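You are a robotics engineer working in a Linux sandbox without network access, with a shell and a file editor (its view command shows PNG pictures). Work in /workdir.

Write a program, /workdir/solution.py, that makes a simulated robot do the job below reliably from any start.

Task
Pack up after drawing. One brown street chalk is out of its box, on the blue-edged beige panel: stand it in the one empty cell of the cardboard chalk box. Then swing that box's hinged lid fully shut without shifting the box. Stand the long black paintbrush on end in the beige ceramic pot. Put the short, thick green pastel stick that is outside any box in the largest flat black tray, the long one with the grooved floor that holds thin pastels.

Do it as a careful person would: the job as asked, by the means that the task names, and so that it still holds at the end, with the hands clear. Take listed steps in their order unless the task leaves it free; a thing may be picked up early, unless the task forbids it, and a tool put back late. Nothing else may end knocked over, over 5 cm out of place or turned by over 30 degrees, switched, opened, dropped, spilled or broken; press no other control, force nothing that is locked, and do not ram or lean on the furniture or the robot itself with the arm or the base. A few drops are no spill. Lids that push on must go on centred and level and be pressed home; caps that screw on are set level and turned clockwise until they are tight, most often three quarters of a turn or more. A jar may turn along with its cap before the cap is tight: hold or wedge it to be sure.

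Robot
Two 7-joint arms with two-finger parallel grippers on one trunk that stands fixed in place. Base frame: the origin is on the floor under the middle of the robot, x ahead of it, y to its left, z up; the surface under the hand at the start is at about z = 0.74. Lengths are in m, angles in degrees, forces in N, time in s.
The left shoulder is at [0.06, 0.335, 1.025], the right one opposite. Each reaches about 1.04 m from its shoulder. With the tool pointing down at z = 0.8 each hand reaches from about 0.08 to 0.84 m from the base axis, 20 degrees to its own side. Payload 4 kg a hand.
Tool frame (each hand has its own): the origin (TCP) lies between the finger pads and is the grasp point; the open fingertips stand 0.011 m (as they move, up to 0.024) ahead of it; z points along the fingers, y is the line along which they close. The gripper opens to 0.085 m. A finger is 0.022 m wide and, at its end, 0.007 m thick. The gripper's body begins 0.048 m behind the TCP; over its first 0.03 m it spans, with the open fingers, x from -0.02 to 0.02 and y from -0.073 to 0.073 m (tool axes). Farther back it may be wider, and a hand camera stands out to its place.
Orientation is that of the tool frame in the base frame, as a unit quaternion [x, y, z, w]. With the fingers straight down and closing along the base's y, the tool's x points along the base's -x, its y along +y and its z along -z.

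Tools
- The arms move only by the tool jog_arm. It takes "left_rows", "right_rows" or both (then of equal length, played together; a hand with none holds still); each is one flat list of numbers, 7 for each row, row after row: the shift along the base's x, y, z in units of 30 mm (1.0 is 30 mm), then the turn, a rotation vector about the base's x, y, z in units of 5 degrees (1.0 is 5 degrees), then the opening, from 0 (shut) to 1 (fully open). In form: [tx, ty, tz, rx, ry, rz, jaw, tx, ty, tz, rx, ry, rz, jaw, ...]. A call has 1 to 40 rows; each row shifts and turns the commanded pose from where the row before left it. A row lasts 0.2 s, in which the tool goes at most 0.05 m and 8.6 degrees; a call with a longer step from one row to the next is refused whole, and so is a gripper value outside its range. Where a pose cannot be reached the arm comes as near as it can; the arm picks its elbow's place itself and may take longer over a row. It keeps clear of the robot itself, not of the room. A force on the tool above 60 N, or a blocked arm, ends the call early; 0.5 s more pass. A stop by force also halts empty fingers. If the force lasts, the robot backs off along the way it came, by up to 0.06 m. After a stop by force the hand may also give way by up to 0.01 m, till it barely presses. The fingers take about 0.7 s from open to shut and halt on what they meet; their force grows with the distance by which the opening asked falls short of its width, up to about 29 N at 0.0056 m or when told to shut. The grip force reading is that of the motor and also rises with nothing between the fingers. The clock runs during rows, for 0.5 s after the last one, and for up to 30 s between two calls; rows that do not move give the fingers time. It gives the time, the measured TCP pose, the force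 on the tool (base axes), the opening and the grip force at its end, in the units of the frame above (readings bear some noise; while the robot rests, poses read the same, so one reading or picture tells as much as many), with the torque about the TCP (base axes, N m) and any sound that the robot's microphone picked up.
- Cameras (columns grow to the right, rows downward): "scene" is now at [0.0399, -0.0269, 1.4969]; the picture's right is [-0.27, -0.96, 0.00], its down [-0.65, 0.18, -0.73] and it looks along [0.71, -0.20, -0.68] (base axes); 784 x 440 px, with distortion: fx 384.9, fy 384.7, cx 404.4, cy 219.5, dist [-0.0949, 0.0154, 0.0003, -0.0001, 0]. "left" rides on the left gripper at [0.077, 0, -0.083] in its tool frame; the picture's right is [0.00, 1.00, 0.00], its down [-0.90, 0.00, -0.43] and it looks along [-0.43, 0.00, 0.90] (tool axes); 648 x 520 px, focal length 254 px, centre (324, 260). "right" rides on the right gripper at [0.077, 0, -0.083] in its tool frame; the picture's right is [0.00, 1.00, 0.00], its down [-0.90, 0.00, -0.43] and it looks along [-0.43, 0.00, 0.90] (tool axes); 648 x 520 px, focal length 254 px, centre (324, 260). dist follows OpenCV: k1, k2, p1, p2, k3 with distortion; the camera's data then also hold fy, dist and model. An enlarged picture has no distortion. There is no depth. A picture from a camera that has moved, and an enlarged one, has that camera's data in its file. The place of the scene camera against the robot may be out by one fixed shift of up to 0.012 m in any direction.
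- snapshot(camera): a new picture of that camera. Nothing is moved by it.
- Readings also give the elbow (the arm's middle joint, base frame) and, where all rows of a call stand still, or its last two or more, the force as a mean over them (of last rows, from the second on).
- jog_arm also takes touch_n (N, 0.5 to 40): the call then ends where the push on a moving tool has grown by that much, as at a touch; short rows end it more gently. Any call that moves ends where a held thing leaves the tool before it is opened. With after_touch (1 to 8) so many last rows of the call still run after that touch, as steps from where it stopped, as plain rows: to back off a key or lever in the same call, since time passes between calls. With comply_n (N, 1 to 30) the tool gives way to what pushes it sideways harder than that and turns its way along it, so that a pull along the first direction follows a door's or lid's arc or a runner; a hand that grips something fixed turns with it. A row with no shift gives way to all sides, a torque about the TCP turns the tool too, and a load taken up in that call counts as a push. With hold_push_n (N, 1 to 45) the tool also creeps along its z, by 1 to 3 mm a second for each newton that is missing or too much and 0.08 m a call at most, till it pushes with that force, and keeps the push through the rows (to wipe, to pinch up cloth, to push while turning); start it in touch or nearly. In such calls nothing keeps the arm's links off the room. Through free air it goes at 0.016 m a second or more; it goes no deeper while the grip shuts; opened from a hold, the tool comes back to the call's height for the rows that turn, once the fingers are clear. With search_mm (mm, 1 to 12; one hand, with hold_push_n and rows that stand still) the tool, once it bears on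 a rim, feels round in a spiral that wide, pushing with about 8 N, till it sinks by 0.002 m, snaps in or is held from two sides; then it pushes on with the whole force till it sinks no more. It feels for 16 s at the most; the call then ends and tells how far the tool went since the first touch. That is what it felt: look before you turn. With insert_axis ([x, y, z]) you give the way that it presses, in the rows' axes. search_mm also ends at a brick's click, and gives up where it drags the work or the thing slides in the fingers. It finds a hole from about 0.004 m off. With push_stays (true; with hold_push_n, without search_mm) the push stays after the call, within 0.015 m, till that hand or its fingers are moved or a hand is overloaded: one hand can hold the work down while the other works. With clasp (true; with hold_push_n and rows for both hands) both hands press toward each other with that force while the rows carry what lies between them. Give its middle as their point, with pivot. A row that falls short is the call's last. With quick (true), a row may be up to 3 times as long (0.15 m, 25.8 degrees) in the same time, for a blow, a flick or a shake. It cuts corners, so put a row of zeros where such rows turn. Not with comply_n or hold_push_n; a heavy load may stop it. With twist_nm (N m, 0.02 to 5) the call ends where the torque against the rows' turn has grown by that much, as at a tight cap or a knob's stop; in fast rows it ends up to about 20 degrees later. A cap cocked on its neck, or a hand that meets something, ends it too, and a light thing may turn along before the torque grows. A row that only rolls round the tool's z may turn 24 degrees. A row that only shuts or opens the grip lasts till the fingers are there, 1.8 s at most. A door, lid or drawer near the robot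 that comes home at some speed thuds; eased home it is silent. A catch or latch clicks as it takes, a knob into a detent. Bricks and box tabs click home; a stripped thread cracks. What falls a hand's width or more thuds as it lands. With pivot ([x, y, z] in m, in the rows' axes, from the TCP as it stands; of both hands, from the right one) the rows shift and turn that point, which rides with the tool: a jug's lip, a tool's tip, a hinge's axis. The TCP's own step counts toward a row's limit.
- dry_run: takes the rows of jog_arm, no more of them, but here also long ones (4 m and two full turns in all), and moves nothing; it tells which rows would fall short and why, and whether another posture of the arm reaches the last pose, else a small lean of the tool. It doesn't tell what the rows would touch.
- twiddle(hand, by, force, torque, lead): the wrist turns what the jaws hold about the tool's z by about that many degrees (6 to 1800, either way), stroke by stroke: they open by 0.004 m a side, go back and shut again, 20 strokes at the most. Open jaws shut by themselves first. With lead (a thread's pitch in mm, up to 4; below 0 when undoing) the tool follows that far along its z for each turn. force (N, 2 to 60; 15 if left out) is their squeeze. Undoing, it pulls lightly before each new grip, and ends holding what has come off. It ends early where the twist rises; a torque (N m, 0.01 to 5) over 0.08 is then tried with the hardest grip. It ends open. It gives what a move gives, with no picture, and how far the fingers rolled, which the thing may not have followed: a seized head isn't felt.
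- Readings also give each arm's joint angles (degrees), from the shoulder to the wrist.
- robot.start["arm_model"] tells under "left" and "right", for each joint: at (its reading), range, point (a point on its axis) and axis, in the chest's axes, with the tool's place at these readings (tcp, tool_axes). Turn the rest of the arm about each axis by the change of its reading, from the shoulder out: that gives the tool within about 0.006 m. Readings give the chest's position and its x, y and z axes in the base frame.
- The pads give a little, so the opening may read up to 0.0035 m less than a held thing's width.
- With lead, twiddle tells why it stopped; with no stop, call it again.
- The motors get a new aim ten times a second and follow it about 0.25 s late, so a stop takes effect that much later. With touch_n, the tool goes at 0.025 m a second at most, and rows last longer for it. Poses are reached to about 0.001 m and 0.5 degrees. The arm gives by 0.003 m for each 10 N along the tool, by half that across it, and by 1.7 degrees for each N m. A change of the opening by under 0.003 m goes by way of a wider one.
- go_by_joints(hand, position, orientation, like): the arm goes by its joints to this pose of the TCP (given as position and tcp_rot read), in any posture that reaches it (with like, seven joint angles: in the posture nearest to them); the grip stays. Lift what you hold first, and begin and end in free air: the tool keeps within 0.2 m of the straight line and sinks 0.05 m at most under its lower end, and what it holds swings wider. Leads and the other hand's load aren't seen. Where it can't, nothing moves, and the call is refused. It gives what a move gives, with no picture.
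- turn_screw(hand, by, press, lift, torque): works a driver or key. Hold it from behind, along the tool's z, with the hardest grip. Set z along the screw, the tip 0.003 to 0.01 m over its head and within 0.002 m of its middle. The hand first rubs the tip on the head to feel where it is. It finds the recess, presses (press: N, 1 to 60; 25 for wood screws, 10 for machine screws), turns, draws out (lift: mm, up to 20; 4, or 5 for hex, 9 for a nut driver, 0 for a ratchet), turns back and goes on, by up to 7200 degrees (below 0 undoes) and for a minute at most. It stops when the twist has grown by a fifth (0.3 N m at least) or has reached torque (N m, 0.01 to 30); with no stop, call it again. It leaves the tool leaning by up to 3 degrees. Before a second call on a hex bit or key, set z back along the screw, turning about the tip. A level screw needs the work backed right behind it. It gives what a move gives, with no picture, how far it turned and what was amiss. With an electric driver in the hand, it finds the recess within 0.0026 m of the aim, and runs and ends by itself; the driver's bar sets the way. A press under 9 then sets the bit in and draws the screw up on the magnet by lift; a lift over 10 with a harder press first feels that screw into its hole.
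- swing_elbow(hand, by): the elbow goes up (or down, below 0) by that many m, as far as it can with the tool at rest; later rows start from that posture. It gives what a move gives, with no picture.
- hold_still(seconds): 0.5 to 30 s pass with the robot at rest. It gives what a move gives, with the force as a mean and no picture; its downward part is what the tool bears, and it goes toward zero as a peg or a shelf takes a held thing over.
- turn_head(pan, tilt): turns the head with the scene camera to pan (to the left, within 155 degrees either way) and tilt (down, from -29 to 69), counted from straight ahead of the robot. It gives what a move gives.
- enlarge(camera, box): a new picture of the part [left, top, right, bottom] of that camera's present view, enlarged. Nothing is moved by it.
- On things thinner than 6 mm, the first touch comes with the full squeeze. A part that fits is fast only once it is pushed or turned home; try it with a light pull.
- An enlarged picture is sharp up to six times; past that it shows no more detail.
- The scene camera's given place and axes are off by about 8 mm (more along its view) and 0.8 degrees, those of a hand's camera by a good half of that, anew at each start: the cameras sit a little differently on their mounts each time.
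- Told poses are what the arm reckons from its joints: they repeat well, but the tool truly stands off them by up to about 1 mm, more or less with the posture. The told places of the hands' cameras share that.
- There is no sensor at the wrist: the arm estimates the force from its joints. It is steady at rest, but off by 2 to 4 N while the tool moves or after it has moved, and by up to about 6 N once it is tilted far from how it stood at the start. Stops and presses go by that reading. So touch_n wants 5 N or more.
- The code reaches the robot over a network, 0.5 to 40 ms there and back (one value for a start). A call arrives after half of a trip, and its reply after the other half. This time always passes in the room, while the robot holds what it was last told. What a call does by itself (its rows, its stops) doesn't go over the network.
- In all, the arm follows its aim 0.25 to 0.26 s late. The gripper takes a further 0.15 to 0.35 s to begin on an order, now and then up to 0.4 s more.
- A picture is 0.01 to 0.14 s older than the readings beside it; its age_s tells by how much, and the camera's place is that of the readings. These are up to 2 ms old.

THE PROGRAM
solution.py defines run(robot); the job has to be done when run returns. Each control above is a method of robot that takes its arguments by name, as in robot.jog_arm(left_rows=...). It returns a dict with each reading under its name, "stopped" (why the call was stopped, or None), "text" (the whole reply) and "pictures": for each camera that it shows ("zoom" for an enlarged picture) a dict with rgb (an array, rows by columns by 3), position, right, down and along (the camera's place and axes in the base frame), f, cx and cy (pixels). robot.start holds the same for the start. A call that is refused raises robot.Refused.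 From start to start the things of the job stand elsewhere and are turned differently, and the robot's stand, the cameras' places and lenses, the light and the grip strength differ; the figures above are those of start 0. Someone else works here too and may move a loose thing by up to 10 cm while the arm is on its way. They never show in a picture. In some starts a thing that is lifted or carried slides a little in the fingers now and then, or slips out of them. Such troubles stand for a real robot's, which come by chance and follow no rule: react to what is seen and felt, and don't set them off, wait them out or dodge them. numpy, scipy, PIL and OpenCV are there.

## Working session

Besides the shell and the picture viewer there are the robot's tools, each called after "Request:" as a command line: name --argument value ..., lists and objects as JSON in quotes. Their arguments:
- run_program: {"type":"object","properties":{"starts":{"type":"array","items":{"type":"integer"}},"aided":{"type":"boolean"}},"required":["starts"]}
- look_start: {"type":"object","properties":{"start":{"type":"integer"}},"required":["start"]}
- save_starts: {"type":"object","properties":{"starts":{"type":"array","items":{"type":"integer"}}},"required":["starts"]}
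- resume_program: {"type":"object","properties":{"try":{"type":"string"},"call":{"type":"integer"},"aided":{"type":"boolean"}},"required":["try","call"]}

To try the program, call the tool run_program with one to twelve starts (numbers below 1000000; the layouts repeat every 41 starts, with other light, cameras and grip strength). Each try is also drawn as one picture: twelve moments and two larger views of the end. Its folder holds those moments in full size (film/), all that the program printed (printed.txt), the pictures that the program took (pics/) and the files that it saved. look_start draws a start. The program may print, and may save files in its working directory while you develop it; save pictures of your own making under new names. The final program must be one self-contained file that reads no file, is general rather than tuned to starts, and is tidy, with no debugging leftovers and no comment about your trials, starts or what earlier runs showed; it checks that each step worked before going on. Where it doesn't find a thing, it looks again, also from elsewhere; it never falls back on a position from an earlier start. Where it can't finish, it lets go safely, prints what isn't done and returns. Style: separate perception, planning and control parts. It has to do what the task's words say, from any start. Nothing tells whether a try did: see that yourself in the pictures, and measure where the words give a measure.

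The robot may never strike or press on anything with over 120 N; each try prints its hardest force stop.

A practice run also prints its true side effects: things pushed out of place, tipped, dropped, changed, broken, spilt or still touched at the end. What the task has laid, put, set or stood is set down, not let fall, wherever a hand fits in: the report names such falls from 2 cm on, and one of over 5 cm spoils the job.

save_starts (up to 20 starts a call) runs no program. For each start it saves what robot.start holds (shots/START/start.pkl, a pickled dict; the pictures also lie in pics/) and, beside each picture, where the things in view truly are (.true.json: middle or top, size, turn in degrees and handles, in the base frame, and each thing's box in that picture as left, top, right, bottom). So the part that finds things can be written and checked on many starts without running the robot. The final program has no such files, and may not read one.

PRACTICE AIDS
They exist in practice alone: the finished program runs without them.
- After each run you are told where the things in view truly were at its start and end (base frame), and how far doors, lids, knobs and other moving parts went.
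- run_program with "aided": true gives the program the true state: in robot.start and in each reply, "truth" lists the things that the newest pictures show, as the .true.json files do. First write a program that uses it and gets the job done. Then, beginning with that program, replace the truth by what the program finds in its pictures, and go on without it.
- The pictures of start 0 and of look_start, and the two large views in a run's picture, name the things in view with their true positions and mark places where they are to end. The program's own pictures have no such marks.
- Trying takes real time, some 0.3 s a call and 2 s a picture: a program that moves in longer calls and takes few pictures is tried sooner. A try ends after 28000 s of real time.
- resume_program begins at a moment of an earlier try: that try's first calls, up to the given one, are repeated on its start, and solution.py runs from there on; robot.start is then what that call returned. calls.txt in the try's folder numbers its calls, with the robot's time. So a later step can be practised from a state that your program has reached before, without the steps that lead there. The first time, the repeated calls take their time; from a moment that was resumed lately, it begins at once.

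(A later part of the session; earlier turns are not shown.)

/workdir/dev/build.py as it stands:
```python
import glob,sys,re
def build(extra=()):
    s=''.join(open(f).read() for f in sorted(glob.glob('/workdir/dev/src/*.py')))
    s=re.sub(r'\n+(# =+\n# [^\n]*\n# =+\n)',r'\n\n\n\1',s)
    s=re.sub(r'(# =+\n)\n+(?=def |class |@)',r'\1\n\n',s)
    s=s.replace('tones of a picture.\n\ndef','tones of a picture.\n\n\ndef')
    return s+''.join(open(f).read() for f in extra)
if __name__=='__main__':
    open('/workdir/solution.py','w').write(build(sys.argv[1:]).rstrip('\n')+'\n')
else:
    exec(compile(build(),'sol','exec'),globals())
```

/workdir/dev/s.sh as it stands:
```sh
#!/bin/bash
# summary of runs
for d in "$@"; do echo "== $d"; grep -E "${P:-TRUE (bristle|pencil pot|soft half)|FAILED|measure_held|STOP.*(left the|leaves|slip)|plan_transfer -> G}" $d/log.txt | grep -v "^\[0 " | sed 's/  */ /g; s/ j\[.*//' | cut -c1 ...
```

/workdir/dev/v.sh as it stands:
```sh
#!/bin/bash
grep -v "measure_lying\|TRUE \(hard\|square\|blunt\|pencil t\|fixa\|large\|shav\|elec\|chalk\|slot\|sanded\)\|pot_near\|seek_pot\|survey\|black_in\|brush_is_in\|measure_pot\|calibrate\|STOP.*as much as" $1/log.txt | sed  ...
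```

Request:
resume_program --try "051_start367" --call 119 --aided true

```text
start 367: the program ran to its end; ended at 540 s after 143 calls; force stops 0; side effects: none; picture: runs/062_start367/film.png
truly, at the start (base frame, m): street chalk middle [0.969, 0.212, 0.761], turned -135.0 degrees; empty cell of the chalk box top [0.641, 0.178, 0.743], turned -135.0 degrees; chalk box lid middle [0.7, 0.078, 0.875], turned to 101.0 degrees (shut 0.0, open 112.0); bristle brush middle [0.659, -0.12, 0.746], turned -142.0 degrees; pencil pot middle [0.989, -0.248, 0.788], turned 4.0 degrees; soft half stick middle [0.581, 0.029, 0.747], turned 138.0 degrees; slotted pastel tray top [0.938, -0.541, 0.752], turned -135.0 degrees; electric pencil sharpener middle [0.601, -0.297, 0.801], turned -135.0 degrees; street chalk middle [0.579, 0.116, 0.778], turned -149.0 degrees; street chalk middle [0.6, 0.137, 0.778], turned -149.0 degrees; street chalk middle [0.621, 0.157, 0.778], turned -149.0 degrees; street chalk middle [0.599, 0.096, 0.778], turned -149.0 degrees; street chalk middle [0.62, 0.117, 0.778], turned -149.0 degrees; street chalk middle [0.641, 0.137, 0.778], turned -149.0 degrees; street chalk middle [0.619, 0.076, 0.778], turned -149.0 degrees; street chalk middle [0.64, 0.097, 0.779], turned -149.0 degrees
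truly, at the end (base frame, m): chalk box lid middle [0.649, 0.13, 0.816], turned to -0.0 degrees (shut 0.0, open 112.0); bristle brush middle [1.019, -0.245, 0.853], turned -3.0 degrees; pencil pot middle [0.989, -0.248, 0.788], turned 4.0 degrees; soft half stick middle [0.581, 0.029, 0.747], turned 138.0 degrees; slotted pastel tray top [0.938, -0.541, 0.752], turned -135.0 degrees
truly, parts that move: chalk box lid turns from 0 (shut) to 112 (open) degrees: 101 at the start, -0 to 101 on the way, -0 at the end
stand the brush in the pot: stopped in row 8 (right hand): the held thing left the tool; the commanded pose is now the measured one
stand the brush in the pot: stopped in row 8 (right hand): the held thing left the tool; the commanded pose is now the measured one
robot time 539.2 calls 139 pictures 52
```

```bash
cd /workdir/runs; ../dev/v.sh 062_start367 | head -150
```

```text
[275 c0 p0] TRUE bristle brush [0.729, -0.113, 0.746] -141.0 0 
[275 c0 p0] TRUE pencil pot [0.989, -0.248, 0.788] 4.0 0 
[275 c0 p0] TRUE soft half stick [0.581, 0.029, 0.747] 138.0 0 
[288 c10 p7] TRUE sanding paddle [0.659, -0.037, 0.743] -132.0 0 
[288 c10 p7] TRUE water bowl [0.799, -0.155, 0.771] -135.0 0 
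[288 c10 p7] TRUE eraser [0.873, -0.046, 0.746] -65.0 0 
[288 c10 p8] fit_camera_to_fingers -> (V, 0.887) 
[303 c24 p16] seek_rod -> Rod([ 0.7344 -0.1202 0.746 ] h-138.1 t0.0) cpu7
[318 c29 p18] plan_transfer -> None 
[318 c29 p18] plan_transfer -> Grasp(0,90,False,0.075)
[330 c35 p19] look_at_rod -> Rod([ 0.7265 -0.1156 0.746 ] h-140.0 t0.0) 
[333 c38 p20] look_at_rod -> Rod([ 0.7265 -0.1156 0.746 ] h-140.0 t0.0) cpu4
[340 c39 p20] guarded False miss [-0.2 -0.2 0.3] at [ 0.6689 -0.164 0.7643] w 0.0249
[341 c41 p21] straddle -> True 
[345 c43 p21] pick_up -> None 
[351 c45 p21] guarded False miss [ 0.2 -0.5 0.7] at [ 0.4762 -0.1382 0.7727] w 0.0067
[353 c46 p21] guarded True miss [ 0.7 -0.1 12.6] at [ 0.4767 -0.1378 0.7686] w 0.0067
[353 c46 p21] lower -> None 
[356 c48 p21] set_down -> Rod([ 0.5499 -0.15 0.7453] h170.5 t0.1) 
[357 c50 p21] TRUE bristle brush [0.553, -0.15, 0.746] 170.0 0 
[357 c50 p22] look_at_rod -> Rod([ 0.5488 -0.1499 0.746 ] h170.5 t0.0) 
[357 c50 p22] plan_transfer -> Grasp(180,70,False,0.025)
[375 c56 p23] look_at_rod -> Rod([ 0.5534 -0.151 0.746 ] h170.5 t0.0) 
[378 c59 p24] look_at_rod -> Rod([ 0.5535 -0.1509 0.746 ] h170.5 t0.0) 
[381 c60 p24] guarded False miss [ 0.5 0.6 -0.7] at [ 0.5245 -0.1454 0.7656] w 0.0381
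[382 c62 p25] straddle -> True 
[387 c64 p25] pick_up -> None 
[389 c65 p25] STOP stopped in row 8 (right hand): the held thing left the tool; the commanded pose is now the measured one
[389 c65 p25] stand_brush FAILED stopped in row 8 (right hand): the held thing left the tool; the commanded pose is now the measured one
[402 c69 p25] TRUE bristle brush [0.544, -0.16, 0.746] 176.0 36 
[402 c74 p31] seek_rod -> Rod([ 0.5526 -0.1691 0.746 ] h178.8 t0.0) cpu6
[419 c80 p33] plan_transfer -> Grasp(180,70,False,0.025)
[434 c86 p34] look_at_rod -> Rod([ 0.5447 -0.1599 0.746 ] h177.5 t0.0) 
[437 c89 p35] look_at_rod -> Rod([ 0.5448 -0.1599 0.746 ] h177.5 t0.0) 
[440 c90 p35] guarded False miss [ 0. -0. -0.] at [ 0.515 -0.1586 0.7663] w 0.0389
[442 c92 p36] straddle -> True 
[446 c94 p36] pick_up -> None 
[448 c95 p36] STOP stopped in row 8 (right hand): the held thing left the tool; the commanded pose is now the measured one
[448 c95 p36] stand_brush FAILED stopped in row 8 (right hand): the held thing left the tool; the commanded pose is now the measured one
[460 c99 p36] TRUE bristle brush [0.545, -0.162, 0.746] 179.0 54 
[460 c105 p43] seek_rod -> Rod([ 0.5549 -0.1711 0.746 ] h-177.5 t0.0) cpu6
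[478 c111 p45] plan_transfer -> Grasp(180,70,False,0.025)
[494 c117 p46] look_at_rod -> Rod([ 0.547 -0.1619 0.746 ] h-178.7 t0.0) 
[497 c120 p47] look_at_rod -> Rod([ 0.5459 -0.1619 0.746 ] h-178.7 t0.0) 
[500 c121 p47] guarded False miss [ 0.6 0. -0.5] at [ 0.5167 -0.1625 0.7658] w 0.0381
[501 c123 p48] straddle -> True 
[505 c125 p48] pick_up -> None 
[518 c129 p48] TRUE bristle brush [0.999, -0.246, 0.966] -26.0 86 tool[-20.1 -2.7 28.9] dip25.1 w0.0123
[518 c129 p49] measure_held_brush -> Held([-0.0198 -0.0002 0.03 ] pitch21.5 yaw0.6) 
[518 c130 p50] brush_at_pot -> True 
[524 c132 p50] guarded False miss [-0.2 -1. 1.3] at [ 0.9982 -0.2492 0.895 ] w 0.0123
[528 c133 p50] guarded True miss [ 0.5 -0.6 7.2] at [ 0.9989 -0.2488 0.8849] w 0.0123
[528 c133 p50] lower -> None 
[531 c135 p50] stand_brush -> None cpu14
[539 c138 p50] TRUE bristle brush [1.019, -0.245, 0.853] -3.0 83 
[539 c139 p52] END {'pot': array([ 0.992, -0.252, 0.835]), 'bowl': array([ 0.8 , -0.16, 0.8 ]), 'sharpener': array([ 0.6102, -0.3014, 0.862 
```

Request:
resume_program --try "059_start410" --call 118 --aided true

```text
start 410: the program ran to its end; ended at 494 s after 107 calls; force stops 0; side effects: none; picture: runs/063_start410/film.png
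truly, at the start (base frame, m): street chalk middle [0.969, 0.212, 0.761], turned -135.0 degrees; empty cell of the chalk box top [0.641, 0.178, 0.743], turned -135.0 degrees; chalk box lid middle [0.7, 0.078, 0.875], turned to 101.0 degrees (shut 0.0, open 112.0); bristle brush middle [0.677, -0.121, 0.746], turned -127.0 degrees; pencil pot middle [0.945, -0.206, 0.788], turned 56.0 degrees; soft half stick middle [0.479, -0.095, 0.747], turned -171.0 degrees; slotted pastel tray top [0.938, -0.541, 0.752], turned -135.0 degrees; electric pencil sharpener middle [0.601, -0.297, 0.801], turned -135.0 degrees; shavings tray middle [0.592, -0.288, 0.765], turned -135.0 degrees; street chalk middle [0.579, 0.116, 0.778], turned -149.0 degrees; street chalk middle [0.6, 0.137, 0.778], turned -149.0 degrees; street chalk middle [0.621, 0.157, 0.778], turned -149.0 degrees; street chalk middle [0.599, 0.096, 0.778], turned -149.0 degrees; street chalk middle [0.62, 0.117, 0.778], turned -149.0 degrees; street chalk middle [0.641, 0.137, 0.778], turned -149.0 degrees; street chalk middle [0.619, 0.076, 0.778], turned -149.0 degrees
truly, at the end (base frame, m): chalk box lid middle [0.649, 0.129, 0.816], turned to -0.0 degrees (shut 0.0, open 112.0); bristle brush middle [0.974, -0.203, 0.854], turned 26.0 degrees; pencil pot middle [0.945, -0.206, 0.788], turned 56.0 degrees; soft half stick middle [0.479, -0.095, 0.747], turned -171.0 degrees; slotted pastel tray top [0.938, -0.541, 0.752], turned -135.0 degrees
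truly, parts that move: chalk box lid turns from 0 (shut) to 112 (open) degrees: 101 at the start, -0 to 101.1 on the way, -0 at the end; fixative spray trigger turns from 0 (shut) to 20 (open) degrees: -0 at the start, -0 to -0 on the way, -0 at the end
robot time 493.3 calls 103 pictures 37
```

Request:
resume_program --try "059_start413" --call 125 --aided true

```text
start 413: the program ran to its end; ended at 441 s after 105 calls; force stops 0; side effects: none; picture: runs/064_start413/film.png
truly, at the start (base frame, m): street chalk middle [1.004, 0.177, 0.761], turned -135.0 degrees; empty cell of the chalk box top [0.677, 0.143, 0.743], turned -135.0 degrees; chalk box lid middle [0.735, 0.043, 0.875], turned to 101.0 degrees (shut 0.0, open 112.0); bristle brush middle [0.714, -0.134, 0.746], turned -132.0 degrees; pencil pot middle [0.974, -0.132, 0.788], turned -135.0 degrees; soft half stick middle [0.499, -0.122, 0.747], turned 136.0 degrees; electric pencil sharpener middle [0.636, -0.332, 0.801], turned -135.0 degrees
truly, at the end (base frame, m): empty cell of the chalk box top [0.677, 0.143, 0.743], turned -135.0 degrees; chalk box lid middle [0.684, 0.094, 0.816], turned to -0.0 degrees (shut 0.0, open 112.0); bristle brush middle [1.002, -0.126, 0.854], turned 3.0 degrees; pencil pot middle [0.974, -0.132, 0.788], turned -135.0 degrees; soft half stick middle [0.499, -0.122, 0.747], turned 136.0 degrees; slotted pastel tray top [0.974, -0.576, 0.752], turned -135.0 degrees
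truly, parts that move: chalk box lid turns from 0 (shut) to 112 (open) degrees: 101 at the start, -0 to 101 on the way, -0 at the end; fixative spray trigger turns from 0 (shut) to 20 (open) degrees: -0 at the start, -0 to -0 on the way, -0 at the end
robot time 440.1 calls 101 pictures 34
```

Request:
resume_program --try "050_start326" --call 119 --aided true

```text
start 326: the program ran to its end; ended at 413 s after 80 calls; force stops 0; side effects: none; picture: runs/065_start326/film.png
truly, at the start (base frame, m): street chalk middle [0.969, 0.212, 0.761], turned -135.0 degrees; empty cell of the chalk box top [0.641, 0.178, 0.743], turned -135.0 degrees; chalk box lid middle [0.7, 0.078, 0.875], turned to 101.0 degrees (shut 0.0, open 112.0); bristle brush middle [0.659, -0.12, 0.746], turned -142.0 degrees; pencil pot middle [0.989, -0.248, 0.788], turned 4.0 degrees; soft half stick middle [0.581, 0.029, 0.747], turned 138.0 degrees; slotted pastel tray top [0.938, -0.541, 0.752], turned -135.0 degrees; street chalk middle [0.579, 0.116, 0.778], turned -149.0 degrees; street chalk middle [0.6, 0.137, 0.778], turned -149.0 degrees; street chalk middle [0.599, 0.096, 0.778], turned -149.0 degrees; street chalk middle [0.621, 0.157, 0.778], turned -149.0 degrees; street chalk middle [0.62, 0.117, 0.778], turned -149.0 degrees; street chalk middle [0.619, 0.076, 0.778], turned -149.0 degrees; street chalk middle [0.641, 0.137, 0.778], turned -149.0 degrees; street chalk middle [0.64, 0.097, 0.779], turned -149.0 degrees; electric pencil sharpener middle [0.601, -0.297, 0.801], turned -135.0 degrees
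truly, at the end (base frame, m): chalk box lid middle [0.649, 0.129, 0.816], turned to -0.0 degrees (shut 0.0, open 112.0); bristle brush middle [1.018, -0.243, 0.854], turned -3.0 degrees; pencil pot middle [0.989, -0.248, 0.788], turned 4.0 degrees; soft half stick middle [0.581, 0.029, 0.747], turned 138.0 degrees; slotted pastel tray top [0.938, -0.541, 0.752], turned -135.0 degrees
truly, parts that move: chalk box lid turns from 0 (shut) to 112 (open) degrees: 101 at the start, -0 to 101.1 on the way, -0 at the end; fixative spray trigger turns from 0 (shut) to 20 (open) degrees: -0 at the start, -0 to -0 on the way, -0 at the end
robot time 412.2 calls 76 pictures 29
```

```bash
cd /workdir/runs; for r in 063_start410 064_start413 065_start326; do echo == $r; ../dev/v.sh $r | grep -v "look_at_rod\|guarded\|fit_cam" | head -40; done
```

```text
== 063_start410
[266 c0 p0] TRUE street chalk [0.641, 0.178, 0.778] -85.0 90 
[266 c0 p0] TRUE empty cell of the chalk box [0.641, 0.178, 0.743] -135.0 
[266 c0 p0] TRUE bristle brush [0.748, -0.115, 0.746] -122.0 36 
[266 c0 p0] TRUE pencil pot [0.945, -0.206, 0.788] 56.0 0 
[266 c0 p0] TRUE soft half stick [0.479, -0.095, 0.747] -171.0 0 
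[279 c10 p7] TRUE sanding paddle [0.659, -0.037, 0.743] -132.0 0 
[279 c10 p7] TRUE water bowl [0.799, -0.155, 0.771] -135.0 0 
[279 c10 p7] TRUE eraser [0.873, -0.046, 0.746] -65.0 0 
[294 c24 p16] seek_rod -> Rod([ 0.7426 -0.1129 0.746 ] h-118.1 t0.0) cpu6
[308 c29 p18] plan_transfer -> None 
[308 c29 p18] plan_transfer -> None 
[308 c29 p18] plan_transfer -> None 
[308 c29 p18] plan_slide -> None 
[308 c29 p18] plan_slide -> None 
[308 c29 p18] plan_slide -> None 
[308 c29 p18] plan_slide -> None 
[308 c29 p18] plan_rake -> Rake([ 0.7985 -0.0306 0.7673] h-28 d60 to152) 
[336 c37 p18] rake -> None 
[342 c40 p18] TRUE bristle brush [0.734, -0.107, 0.745] -121.0 90 
[342 c43 p22] seek_rod -> Rod([ 0.7332 -0.1061 0.746 ] h-121.9 t0.0) cpu7
[342 c43 p22] plan_transfer -> None 
[342 c43 p22] plan_transfer -> None 
[342 c43 p22] plan_transfer -> None 
[342 c43 p22] plan_slide -> None 
[342 c43 p22] plan_slide -> None 
[342 c43 p22] plan_slide -> None 
[342 c43 p22] plan_slide -> None 
[342 c43 p22] plan_rake -> Rake([ 0.6911 -0.1868 0.7665] h-32 d50 to148) 
[373 c49 p22] rake -> None 
[381 c52 p22] TRUE bristle brush [0.74, -0.115, 0.745] -155.0 90 
[381 c55 p26] seek_rod -> Rod([ 0.7411 -0.1146 0.746 ] h-156.2 t0.0) cpu7
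[381 c55 p26] plan_transfer -> None 
[381 c55 p26] plan_transfer -> Grasp(180,80,True,0.075)
[413 c66 p29] straddle -> True 
[418 c68 p29] pick_up -> None 
[427 c71 p29] lower -> None 
[430 c73 p29] set_down -> Rod([ 0.4606 -0.0298 0.7463] h-157.9 t0.1) 
[431 c75 p29] TRUE bristle brush [0.458, -0.029, 0.745] -156.0 90 
[431 c75 p30] plan_transfer -> Grasp(180,70,False,0.025)
[456 c87 p33] straddle -> True 
== 064_start413
[261 c0 p0] TRUE street chalk [0.677, 0.143, 0.778] -84.0 90 
[261 c0 p0] TRUE empty cell of the chalk box [0.677, 0.143, 0.743] -135.0 
[261 c0 p0] TRUE bristle brush [0.737, -0.185, 0.746] -122.0 36 
[261 c0 p0] TRUE pencil pot [0.974, -0.132, 0.788] -135.0 0 
[261 c0 p0] TRUE soft half stick [0.499, -0.122, 0.747] 136.0 0 
[274 c10 p7] TRUE sanding paddle [0.694, -0.072, 0.743] -132.0 0 
[274 c10 p7] TRUE water bowl [0.834, -0.191, 0.771] -135.0 0 
[274 c10 p7] TRUE eraser [0.909, -0.081, 0.746] -65.0 0 
[288 c24 p16] seek_rod -> Rod([ 0.7405 -0.1802 0.746 ] h-119.4 t0.0) cpu6
[302 c29 p18] plan_transfer -> None 
[302 c29 p18] plan_transfer -> None 
[302 c29 p18] plan_transfer -> None 
[302 c29 p18] plan_slide -> None 
[302 c29 p18] plan_slide -> None 
[302 c29 p18] plan_slide -> Slide(0,90,False,0.045,0.013) [-0.0289 0.0345] 
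[316 c35 p19] plan_transfer -> None 
[316 c35 p19] plan_transfer -> None 
[316 c35 p19] plan_transfer -> None 
[316 c35 p19] plan_slide -> None 
[316 c35 p19] plan_slide -> None 
[316 c35 p19] plan_slide -> Slide(0,80,False,0.045,0.013) [-0.0289 0.0345] 
[335 c46 p22] straddle -> True 
[344 c51 p22] slide -> Rod([ 0.7058 -0.1565 0.7461] h-121.1 t0.1) 
[345 c53 p22] TRUE bristle brush [0.708, -0.151, 0.746] -122.0 36 tool[57.7 -1.3 51.1] dip79.9 w0.0205
[345 c53 p23] plan_transfer -> None 
[345 c53 p23] plan_transfer -> Grasp(180,80,True,0.000)
[365 c65 p26] straddle -> True 
[369 c67 p26] pick_up -> None 
[377 c70 p26] lower -> None 
[380 c72 p26] set_down -> Rod([ 0.4897 -0.0004 0.7449] h-127.4 t0.0) 
[381 c74 p26] TRUE bristle brush [0.491, 0.0, 0.746] -129.0 36 tool[-5.9 1.3 60.2] dip79.8 w0.0236
[381 c74 p27] plan_transfer -> Grasp(180,70,False,0.025)
[406 c86 p30] straddle -> True 
[411 c88 p30] pick_up -> None 
[419 c91 p30] TRUE bristle brush [0.984, -0.131, 0.966] -6.0 86 tool[-19. 0.1 28.3] dip25.1 w0.0124
[419 c91 p31] measure_held_brush -> Held([-0.0201 0.0002 0.0307] pitch21.6 yaw-0.5) 
[419 c92 p32] brush_at_pot -> True 
[428 c95 p32] lower -> None 
[432 c97 p32] stand_brush -> None cpu35
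[440 c100 p32] TRUE bristle brush [1.002, -0.126, 0.854] 3.0 83 
== 065_start326
[263 c0 p0] TRUE street chalk [0.641, 0.179, 0.778] -84.0 90 
[263 c0 p0] TRUE empty cell of the chalk box [0.641, 0.178, 0.743] -135.0 
[263 c0 p0] TRUE bristle brush [0.744, -0.105, 0.746] -139.0 0 
[263 c0 p0] TRUE pencil pot [0.989, -0.248, 0.788] 4.0 0 
[263 c0 p0] TRUE soft half stick [0.581, 0.029, 0.747] 138.0 0 
[276 c10 p7] TRUE sanding paddle [0.659, -0.037, 0.743] -132.0 0 
[276 c10 p7] TRUE water bowl [0.799, -0.155, 0.771] -135.0 0 
[276 c10 p7] TRUE eraser [0.873, -0.046, 0.746] -65.0 0 
[292 c24 p16] seek_rod -> Rod([ 0.7542 -0.1087 0.746 ] h-136.2 t0.0) cpu5
[305 c29 p18] plan_transfer -> None 
[305 c29 p18] plan_transfer -> None 
[305 c29 p18] plan_transfer -> None 
[305 c29 p18] plan_slide -> None 
[305 c29 p18] plan_slide -> None 
[305 c29 p18] plan_slide -> Slide(0,90,False,0.090,0.026) [-0.06 0. ] 
[333 c41 p21] straddle -> True 
[343 c46 p21] slide -> Rod([ 0.6944 -0.1088 0.7466] h-136.3 t0.1) 
[344 c48 p21] TRUE bristle brush [0.692, -0.113, 0.746] -138.0 36 
[344 c48 p22] plan_transfer -> Grasp(180,76,False,0.017)
[374 c60 p25] straddle -> True 
[378 c62 p25] pick_up -> None 
[393 c66 p25] TRUE bristle brush [1.001, -0.247, 0.965] -4.0 86 tool[-16.9 -0.2 25.5] dip18.8 w0.0124
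[393 c66 p26] measure_held_brush -> Held([-0.0162 0. 0.0258] pitch15.6 yaw-0.1) 
[393 c67 p27] brush_at_pot -> True 
[401 c70 p27] lower -> None 
[404 c72 p27] stand_brush -> None cpu29
[412 c75 p27] TRUE bristle brush [1.018, -0.243, 0.854] -3.0 84 
[412 c76 p29] END {'pot': array([ 0.992, -0.25 , 0.835]), 'bowl': array([ 0.806, -0.158, 0.8 ]), 'sharpener': array([ 0.6161, -0.2964, 0.862
```

```bash
cd /workdir/dev; cat plantest.py; cat slidetest.py; cat spy.py | head -120
```

```text
import sys,time; sys.path.insert(0,'/workdir/dev')
from pt import *
def world(s):
    d=shot(s); T=d['T']; sh=d['sh']; st=d['state']
    chest=Pose(np.array(st['chest position']),np.array(st['chest axes']).T)
    L,R=(Chain(st['arm_model'][h],chest) for h in('left','right'))
    sc=Scene(box=Box(Pose(np.array([0.6505,0.1275,0])+sh,turn(UP*-135)),101,(1,0)),pot=np.r_[T['pencil pot']['centre'][:2],POT_RIM_Z],bowl=np.array([0.799,-0.156,0.8])+sh,sharpener=np.array([0.601,-0.297,0.86])+sh,
      tray_spot=TraySpot(np.array([0.824,-0.425,0.752])+sh,0.034,135))
    global CL
    try: CL
    except NameError:
        d4,v4=seen(sorted(glob.glob('/workdir/runs/044_start227/*_survey_scene.pkl'))[2]); CL=find_clutter(v4); assert abs(d4['sh']).max()<0.002
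        for n in('stick',):
            r=trod(d4,n); P=DESK_GRID.points(r.centre[2]); al=np.clip((P-r.centre)@r.axis,-r.length/2,r.length/2); CL&=np.linalg.norm(P-r.at(al),axis=-1)>0.03
    sc.clutter=ndimage.shift(CL,(sh[1]/0.002,sh[0]/0.002),order=0,cval=True)
    rods={n:trod(d,n) for n in('chalk','brush','stick')}
    return L,R,sc,rods,st
def swingcheck(ch,a,b):
    fr=[ch.frames(j) for j in np.linspace(a,b,15)]; H=hand_points(0.05)
    a,b=max(abs(f[1][3,1]) for f in fr),min(f[0].apply(H)[:,2].min() for f in fr); return "" if a<0.5 and b>0.96 else f"SWING {a:.2f} {b:.2f}"
def desc(t,ch): 
    if t is None: return 'NONE'
    return f"({t.grasp.skew},{t.grasp.dip},{int(t.grasp.camera_up)},{t.grasp.station:.3f},{t.grasp.spare}) h{heading_of(t.goal.R[:,2]):.0f} d{angle_between(t.goal.R[:,2],UP)-90:.0f} r{ch.reach(t.goal):.3f} {swingcheck(ch,ch.postures(parking_pose(ch))[0],t.entry_joints)}"
def fetch(ch,other,sc,rod,grasps,goals,pl=0):
    rt=Router(ch,Relief(sc.box,sc.columns())); t0=time.time()
    t=plan_transfer(rt,sc,rod,grasps(rod),goals,pl); out=desc(t,ch)
    if t is None:
        rests=desk_rests(sc,rt,rod,min(grasps(rod),key=lambda g:g.cost))
        for sl,c in itertools.product((False,True),(ch,other)):
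            t=plan_transfer(Router(c,rt.relief,sl),sc,rod,fetching_grasps(rod),lambda g,r:lay_down_poses(g,r,rests))
            if t: break
        out=('relay' if c is ch else 'RELAY-OTHER')+("SLACK" if sl else "")+desc(t,c)
        if t:
            r2=t.grasp.held(rod).carried(t.goal); r2=replace(r2,axis=level(heading_of(r2.axis))); out+=f" {r2.centre[:2].round(2)} then "+desc(plan_transfer(rt,sc,r2,grasps(r2),goals,pl),ch)
    return out+f' {time.time()-t0:.0f}s'
if __name__=='__main__':
  mv=float(sys.argv[1]); what=sys.argv[2]
  for s in map(int,sys.argv[3:]):
    L,R,sc,rods,st=world(s); rng=np.random.default_rng(s)
    for r in rods.values():
        if mv: r.centre=r.centre+mv*rng.uniform(0.4,1)*level(rng.uniform(0,360))
    o=[]
    if 'c' in what: o.append(f"chalk{rods['chalk'].centre[:2].round(2)} "+fetch(L,R,sc,rods['chalk'],lambda r:standing_grasps(),lambda g,r:[(chalk_over_cell(sc.box,g.held(r),0.04),0)],0.09))
    sc.box.lid_angle=0; ah=heading_of(sc.pot-R.shoulder)
    if 'b' in what: o.append('brush '+fetch(R,L,sc,rods['brush'],lambda r:brush_grasps(),lambda g,r:brush_over_pot(sc.pot,g.held(r),ah),0.11))
    sc.brush_top=sc.pot+0.05*level(ah); rests=tray_rests(sc.tray_spot)
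    if 's' in what: o.append('stick '+fetch(R,L,sc,rods['stick'],fetching_grasps,lambda g,r:lay_down_poses(g,r,rests)))
    print(s,' | '.join(o),flush=True)
import sys; sys.path.insert(0,'/workdir/dev')
from cats import *
def sd(P,c,yaw,hx,hy):
    l=(P-np.r_[c[:2],0])@turn(UP*yaw); a,b=abs(l[:,0])-hx,abs(l[:,1])-hy; return np.hypot(np.maximum(a,0),np.maximum(b,0))+np.minimum(np.maximum(a,b),0)
def pen(rod,shift,sh):
    st=np.linspace(-.106,.106,60); r=np.where(st<0.025,0.0011+0.037*(st+.106),0.0045); worst=0
    for c,y,a,b,h in LOW:
        hit=[k for k in np.linspace(0,1,30) if (sd(rod.at(st)+k*shift,np.array(c)+sh[:2],y,a,b)<r).any()]
        if hit: worst=max(worst,max((r-sd(rod.at(st)+k*shift,np.array(c)+sh[:2],y,a,b)).max() for k in hit))
    return worst*1000
def over(pose,opening,sh):
    half=opening/2; lead=fingertip_lead(2*half); f=block((-.011,.011),(half,half+.007),(lead-.02,lead),.003); P=pose.apply(np.vstack([f,f*[1,-1,1]]))
    return 1000*max((-sd(P,np.array(c)+sh[:2],y,a,b))[P[:,2]<DESK_Z+h-.003].max(initial=0) for c,y,a,b,h in LOW)
def story2(arm,other,sc,rod,sh):
    out=''; sc.snags=(); ah=heading_of(sc.pot-arm.shoulder); grasps=brush_grasps(); goals=lambda g,r:brush_over_pot(sc.pot,g.held(r),ah)
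    for _ in range(8):
        rt=Router(arm,Relief(sc.box,sc.columns())); t=plan_transfer(rt,sc,rod,grasps,goals,0.11); what='direct'
        if t is None:
            relay=partial(plan_relay,rests=desk_rests(sc,rt,rod,min(grasps,key=lambda g:g.cost)))
            ways=[(relay,False),(plan_slide,False),(plan_slide,True),(plan_rake,False),(relay,True),(plan_rake,True)]
            if len(sc.snags)>1: ways.sort(key=lambda w:w!=(plan_rake,False))
            for (plan,sl),c in itertools.product(ways,(arm,other)):
                t=plan(Router(c,rt.relief,sl),sc,rod)
                if t: break
            if t is None: return out+'NONE'
            what=('relay' if plan is relay else 'RAKE' if plan is plan_rake else 'slide')+('' if c is arm else '-other')+('-slack' if sl else '')
        if isinstance(t,Rake):
            pose,op=t.low,0; out+=f"{what}(s{(fingertips(pose,0).mean(0)-rod.centre)@rod.axis:.3f})"; shift=t.stroke-0.004*unit(t.stroke)
        else:
            g=t.grasp; pose,op=g.pose(rod),g.opening(rod); out+=f"{what}({g.skew},{g.dip},{int(g.camera_up)},{g.station:.3f})"; shift=getattr(t,'shift',None)
        if over(pose,op,sh)>0: out+=f'OVER{over(pose,op,sh):.0f}'
        if over(pose,op,sh)>(1.5 if op else 99): out+='X '; sc.snags+=(fingertips(pose,op),)*2
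        elif shift is not None:
            out+=f"[{wrapped(heading_of(shift)-heading_of(rod.axis)):.0f}/{np.linalg.norm(shift)*1000:.0f}]"
            if any(blocked(pose.moved(shift*k),0.008,sh) for k in(.3,.6,1)): out+='SWEEP'
            if pen(rod,shift,sh)>0: out+=f'PUSH{pen(rod,shift,sh):.0f}'
            rod=replace(rod,centre=rod.centre+shift); sc.snags=(); out+=' '
        else: return out
    return out+'STUCK'
if __name__=='__main__':
  for s,L,R,sc,q,sh,g in samples(int(sys.argv[1]),int(sys.argv[2])):
    F=[x for x in fetching_grasps(q) if abs(x.station)<0.08]
    if first(Router(R,Relief(sc.box,sc.columns())),sc,q,F) and g[1]>0.006: continue
    t0=time.time(); print(s,(q.centre-sh)[:2].round(3),round(heading_of(q.axis)),g[0],round(g[1]*1000),story2(R,L,sc,q,sh),f'{time.time()-t0:.0f}s',flush=True)


# ---- development logging ----
import pickle, time, functools, traceback
np.set_printoptions(suppress=True, precision=4, linewidth=220)
class Spy:
    def __init__(s, robot):
        s._r=robot; s.n=0; s.calls=0; s.T={}; s.now={}; s.sh=None; s.tag='start'; s.state=robot.start; s.f=open('log.txt','w'); s.depth=0; s.last={}
        s.note(robot.start,'all')
    def __getattr__(s,name):
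        f=getattr(s._r,name)
        if name in('start','Refused'): return f
        def g(**kw):
            s.calls+=1; r=f(**kw)
            if name in('snapshot','enlarge'): s.note(r,kw['camera'])
            else:
                s.state=r
                if r['stopped']: s.log('STOP',r['stopped'][:110])
                if 'thud' in r['text'] or 'click' in r['text']: s.log('SOUND',[l for l in r['text'].split('\n') if 'thud' in l or 'click' in l])
            return r
        return g
    def log(s,*a): print(f"[{s.state['t']:.0f} c{s.calls} p{s.n}]",' '*s.depth,*a,file=s.f,flush=True)
    def note(s,r,cam):
        T=r.get('truth',[]); now={}
        for t in T:
            if s.sh is None and t['name']=='chalk box lid': s.sh=(np.array(t['pivot'])-[0.691,0.0865,0.816])*[1,1,0]
        for t in T:
            n=t['name']; c=np.array(t.get('centre',t.get('top'))); sh=np.zeros(3) if s.sh is None else s.sh
            if n=='street chalk' and t['tilt']>80 and c[2]<0.783 and np.linalg.norm((c-sh)[:2]-[0.641,0.178])>0.012 and np.linalg.norm((c-sh)[:2]-[0.65,0.127])<0.09: continue
            if n=='soft half stick' and min(np.linalg.norm((c-sh)[:2]-q) for q in([0.686,-0.233],[0.791,0.033]))<0.012: continue
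            now.setdefault(n,t)
        s.T.update(now); s.now=now
        for n,t in now.items():
            v=(t.get('centre',t.get('top')),t.get('yaw'),t.get('tilt'),t.get('now'))
            if v!=s.last.get(n):
                s.last[n]=v; extra=''
                for side in('left','right'):
                    P=Pose(np.array(s.state[side+'_position']),Rotation.from_quat(s.state[side+'_tcp_rot']).as_matrix())
                    if np.linalg.norm(P.p-v[0])<0.08: extra=f"tool{(P.inverse().apply(v[0])*1000).round(1)} dip{angle_between(P.R[:,2],UP)-90:.1f} w{s.state[side+'_width']}"
                s.log('TRUE',n,*[x for x in v if x is not None],extra)
        for k,p in r['pictures'].items():
            p=dict(p); p['png']=cv2.imencode('.png',p.pop('rgb')[...,::-1],[cv2.IMWRITE_PNG_COMPRESSION,1])[1]
            name=f"{s.n:02d}_{s.tag}_{cam if cam!='all' else k}{'Z' if k=='zoom' else ''}"; s.n+=1
            c=CAMS.get(cam)
            pickle.dump(dict(pic=p,now=now,T=dict(s.T),sh=s.sh,fix=c and (c.fix.p,c.fix.R),desk=c and c.desk,state={k:v for k,v in s.state.items() if k not in('pictures','truth','text')}),open(name+'.pkl','wb'))
CAMS={}
def brief(x):
    if isinstance(x,Rod) and x.length>0.2 and abs(x.centre[2])<0.2: return f"Held({x.centre} pitch{np.degrees(np.arcsin(-x.axis[2])):.1f} yaw{np.degrees(x.axis[1]):.1f})"
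    if isinstance(x,Rod): return f"Rod({x.centre} h{heading_of(x.axis):.1f} t{x.tilt:.1f})"
    if isinstance(x,Box): return f"Box({x.pose.p[:2]} h{heading_of(x.back):.2f} lid{x.lid_angle} {x.empty_cell})"
    if isinstance(x,Transfer): g=x.grasp; return f"Grasp({g.skew},{g.dip},{g.camera_up},{g.station:.3f}) j{x.entry_joints.round()} goal{x.goal.p}"
    if isinstance(x,View): return 'V'
    if isinstance(x,Slide): g=x.grasp; return f"Slide({g.skew},{g.dip},{g.camera_up},{g.station:.3f},{g.spare}) {x.shift[:2]}"
    if isinstance(x,Rake): return f"Rake({x.low.p} h{heading_of(x.low.R[:,2]):.0f} d{angle_between(x.low.R[:,2],UP)-90:.0f} to{heading_of(x.stroke):.0f})"
    if isinstance(x,Pose): return f"P{x.p}"
    if isinstance(x,Arm): return x.side
    if isinstance(x,(tuple,list)): return '('+', '.join(map(brief,x[:6]))+')'
    if isinstance(x,(float,np.floating)): return f"{x:.3f}"
    return str(x)
def run(robot):
    spy=Spy(robot); G=globals()
    def wrap(f,name,tag):
        def g(*a,**k):
            old=spy.tag
            if tag: spy.tag=name
            spy.depth+=1; t0=time.process_time()
            try: r=f(*a,**k)
            except Failed as e: spy.log(name,'FAILED',e); raise
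            finally: spy.depth-=1; spy.tag=old
            dt=time.process_time()-t0
            spy.log(name,'->',brief(r),f'cpu{dt:.0f}' if dt>3 else ''); return r
        return g
    for n in 'seek_box seek_pot pot_near seek_rod seek_tray_spot'.split(): G[n]=wrap(G[n],n,True)
    for n in 'fit_box fit_chalk fit_camera_to_fingers measure_lying measure_lid empty_cells black_in_pot measure_held_brush plan_transfer plan_rake plan_slide find_tray_spot'.split(): G[n]=wrap(G[n],n,False)
    for c,ns in((Eyes,'survey calibrate inspect_box chalk_at_box box_is_full lid_is_shut measure_pot brush_at_pot brush_is_in_pot stick_is_in_tray'),(Job,'look_at_rod straddle insert_chalk stand_chalk shut_lid stand_brush put_stick'),(Mover,"pick_up lower set_down rake slide")):
        for n in ns.split(): setattr(c,n,wrap(getattr(c,n),n,True))
    follow=Arm.follow
    def fol(self,poses,touch=None):
        poses=list(poses); r=follow(self,poses,touch)
        if touch: spy.log('guarded',r,'miss',((self.pose.p-poses[-1].p)*1000).round(1),'at',self.pose.p,'w',self.width)
        return r
    Arm.follow=fol
    job=Job(spy); CAMS.update({c.name:c for c in(job.eyes.head,*job.eyes.hands.values())})
    try: job.run()
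    except Exception: traceback.print_exc(); print(traceback.format_exc()[-1200:])
    spy.log('END',{k:v for k,v in vars(job.scene).items() if k not in('clutter','box')})
    print('robot time',spy.state['t'],'calls',spy.calls,'pictures',spy.n)
```

```bash
cd /workdir/dev; export OMP_NUM_THREADS=1; time (seq 0 40 | xargs -P 2 -n 3 python3 plantest.py 0 b 2>&1 | sort -n | cut -c1-150)
```

```text
0 brush relay(0,80,0,0.060,0.026) h170 d80 r0.526  [ 0.55 -0.15] then (180,70,0,0.025,0.026) h8 d25 r0.618  2s
1 brush (180,76,0,0.017,0.013) h13 d19 r0.651  0s
2 brush relay(180,70,1,0.060,0.026) h-9 d70 r0.385  [ 0.55 -0.15] then (180,70,0,0.025,0.026) h8 d25 r0.632  4s
3 brush (180,76,0,0.017,0.013) h13 d19 r0.636  1s
4 brush (180,76,0,0.025,0.026) h7 d19 r0.568  1s
5 brush (180,76,0,0.017,0.013) h5 d19 r0.659  1s
6 brush (180,76,0,0.017,0.013) h6 d19 r0.656  1s
7 brush (180,76,0,0.017,0.013) h6 d19 r0.632  1s
8 brush (180,76,0,0.017,0.013) h7 d19 r0.612  1s
9 brush (180,76,0,0.017,0.013) h3 d19 r0.600  1s
10 brush (180,76,0,0.017,0.013) h12 d19 r0.645  1s
11 brush (180,70,0,0.025,0.026) h3 d25 r0.620  3s
12 brush relay(0,70,1,-0.045,0.026) h150 d70 r0.590  [ 0.49 -0.09] then (180,70,0,0.025,0.026) h5 d25 r0.628  6s
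13 brush (180,76,0,0.017,0.013) h2 d19 r0.581  1s
14 brush (180,76,0,0.017,0.013) h2 d19 r0.641  1s
15 brush relay(0,80,1,-0.030,0.026) h144 d80 r0.586  [ 0.55 -0.12] then (180,70,0,0.025,0.026) h6 d25 r0.618  5s
16 brush (180,76,0,0.017,0.013) h8 d19 r0.623  0s
17 brush (180,76,0,0.017,0.013) h9 d19 r0.607  0s
18 brush (180,70,0,0.025,0.026) h10 d25 r0.650  3s
19 brush (180,76,0,0.025,0.026) h9 d19 r0.628  2s
20 brush (180,76,0,0.025,0.013) h8 d19 r0.601  1s
21 brush (180,70,0,0.025,0.026) h8 d25 r0.641  3s
22 brush (180,76,0,0.017,0.013) h5 d19 r0.622  0s
23 brush (180,76,0,0.017,0.013) h0 d19 r0.615  0s
24 brush (180,70,0,0.025,0.026) h13 d25 r0.648  3s
25 brush (180,76,0,0.017,0.013) h10 d19 r0.604  1s
26 brush (180,76,0,0.017,0.013) h-2 d19 r0.618  1s
27 brush (180,76,0,0.017,0.013) h10 d19 r0.630  1s
28 brush (180,76,0,0.025,0.026) h4 d19 r0.601  0s
29 brush (180,76,0,0.017,0.013) h6 d19 r0.612  0s
30 brush (180,76,0,0.025,0.013) h5 d19 r0.583  1s
31 brush (180,76,0,0.017,0.013) h6 d19 r0.609  0s
32 brush (180,76,0,0.017,0.013) h9 d19 r0.633  0s
33 brush (180,76,0,0.025,0.026) h-12 d19 r0.649  2s
34 brush (180,76,0,0.025,0.026) h30 d19 r0.629  1s
35 brush (180,70,0,0.017,0.013) h10 d25 r0.648  1s
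36 brush (180,76,0,0.017,0.013) h14 d19 r0.635  0s
37 brush (180,76,0,0.017,0.013) h12 d19 r0.664  0s
38 brush (180,76,0,0.017,0.013) h13 d19 r0.657  0s
39 brush (180,70,0,0.025,0.026) h5 d25 r0.653  1s
40 brush (180,76,0,0.017,0.013) h13 d19 r0.640  0s
real	0m34.218s
user	1m4.603s
sys	0m1.718s
```

```bash
cd /workdir/dev; python3 build.py; cp /workdir/solution.py solution_v6.py; rm -rf src_v6; cp -r src src_v6; cd ..; wc solution.py; awk 'length>120' solution.py; grep -n -i "spy\|pickle\|truth\|open(" solution.py; python3 -m pyflakes solution.py 2>&1 | head; python3 - <<'E'
import ast,re
s=open('/workdir/solution.py').read(); t=ast.parse(s)
names=[]
for n in ast.walk(t):
    if isinstance(n,(ast.FunctionDef,ast.ClassDef)): names.append(n.name)
for n in t.body:
    if isinstance(n,ast.Assign):
        for tg in n.targets:
            for x in ast.walk(tg):
                if isinstance(x,ast.Name): names.append(x.id)
    if isinstance(n,(ast.Import,ast.ImportFrom)):
        for a in n.names: names.append(a.asname or a.name)
print([n for n in set(names) if len(re.findall(r'\b'+re.escape(n)+r'\b',s))<2])
E
```

```text
  2439  13331 115154 solution.py
python3.13: No module named pyflakes
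['__matmul__']
```

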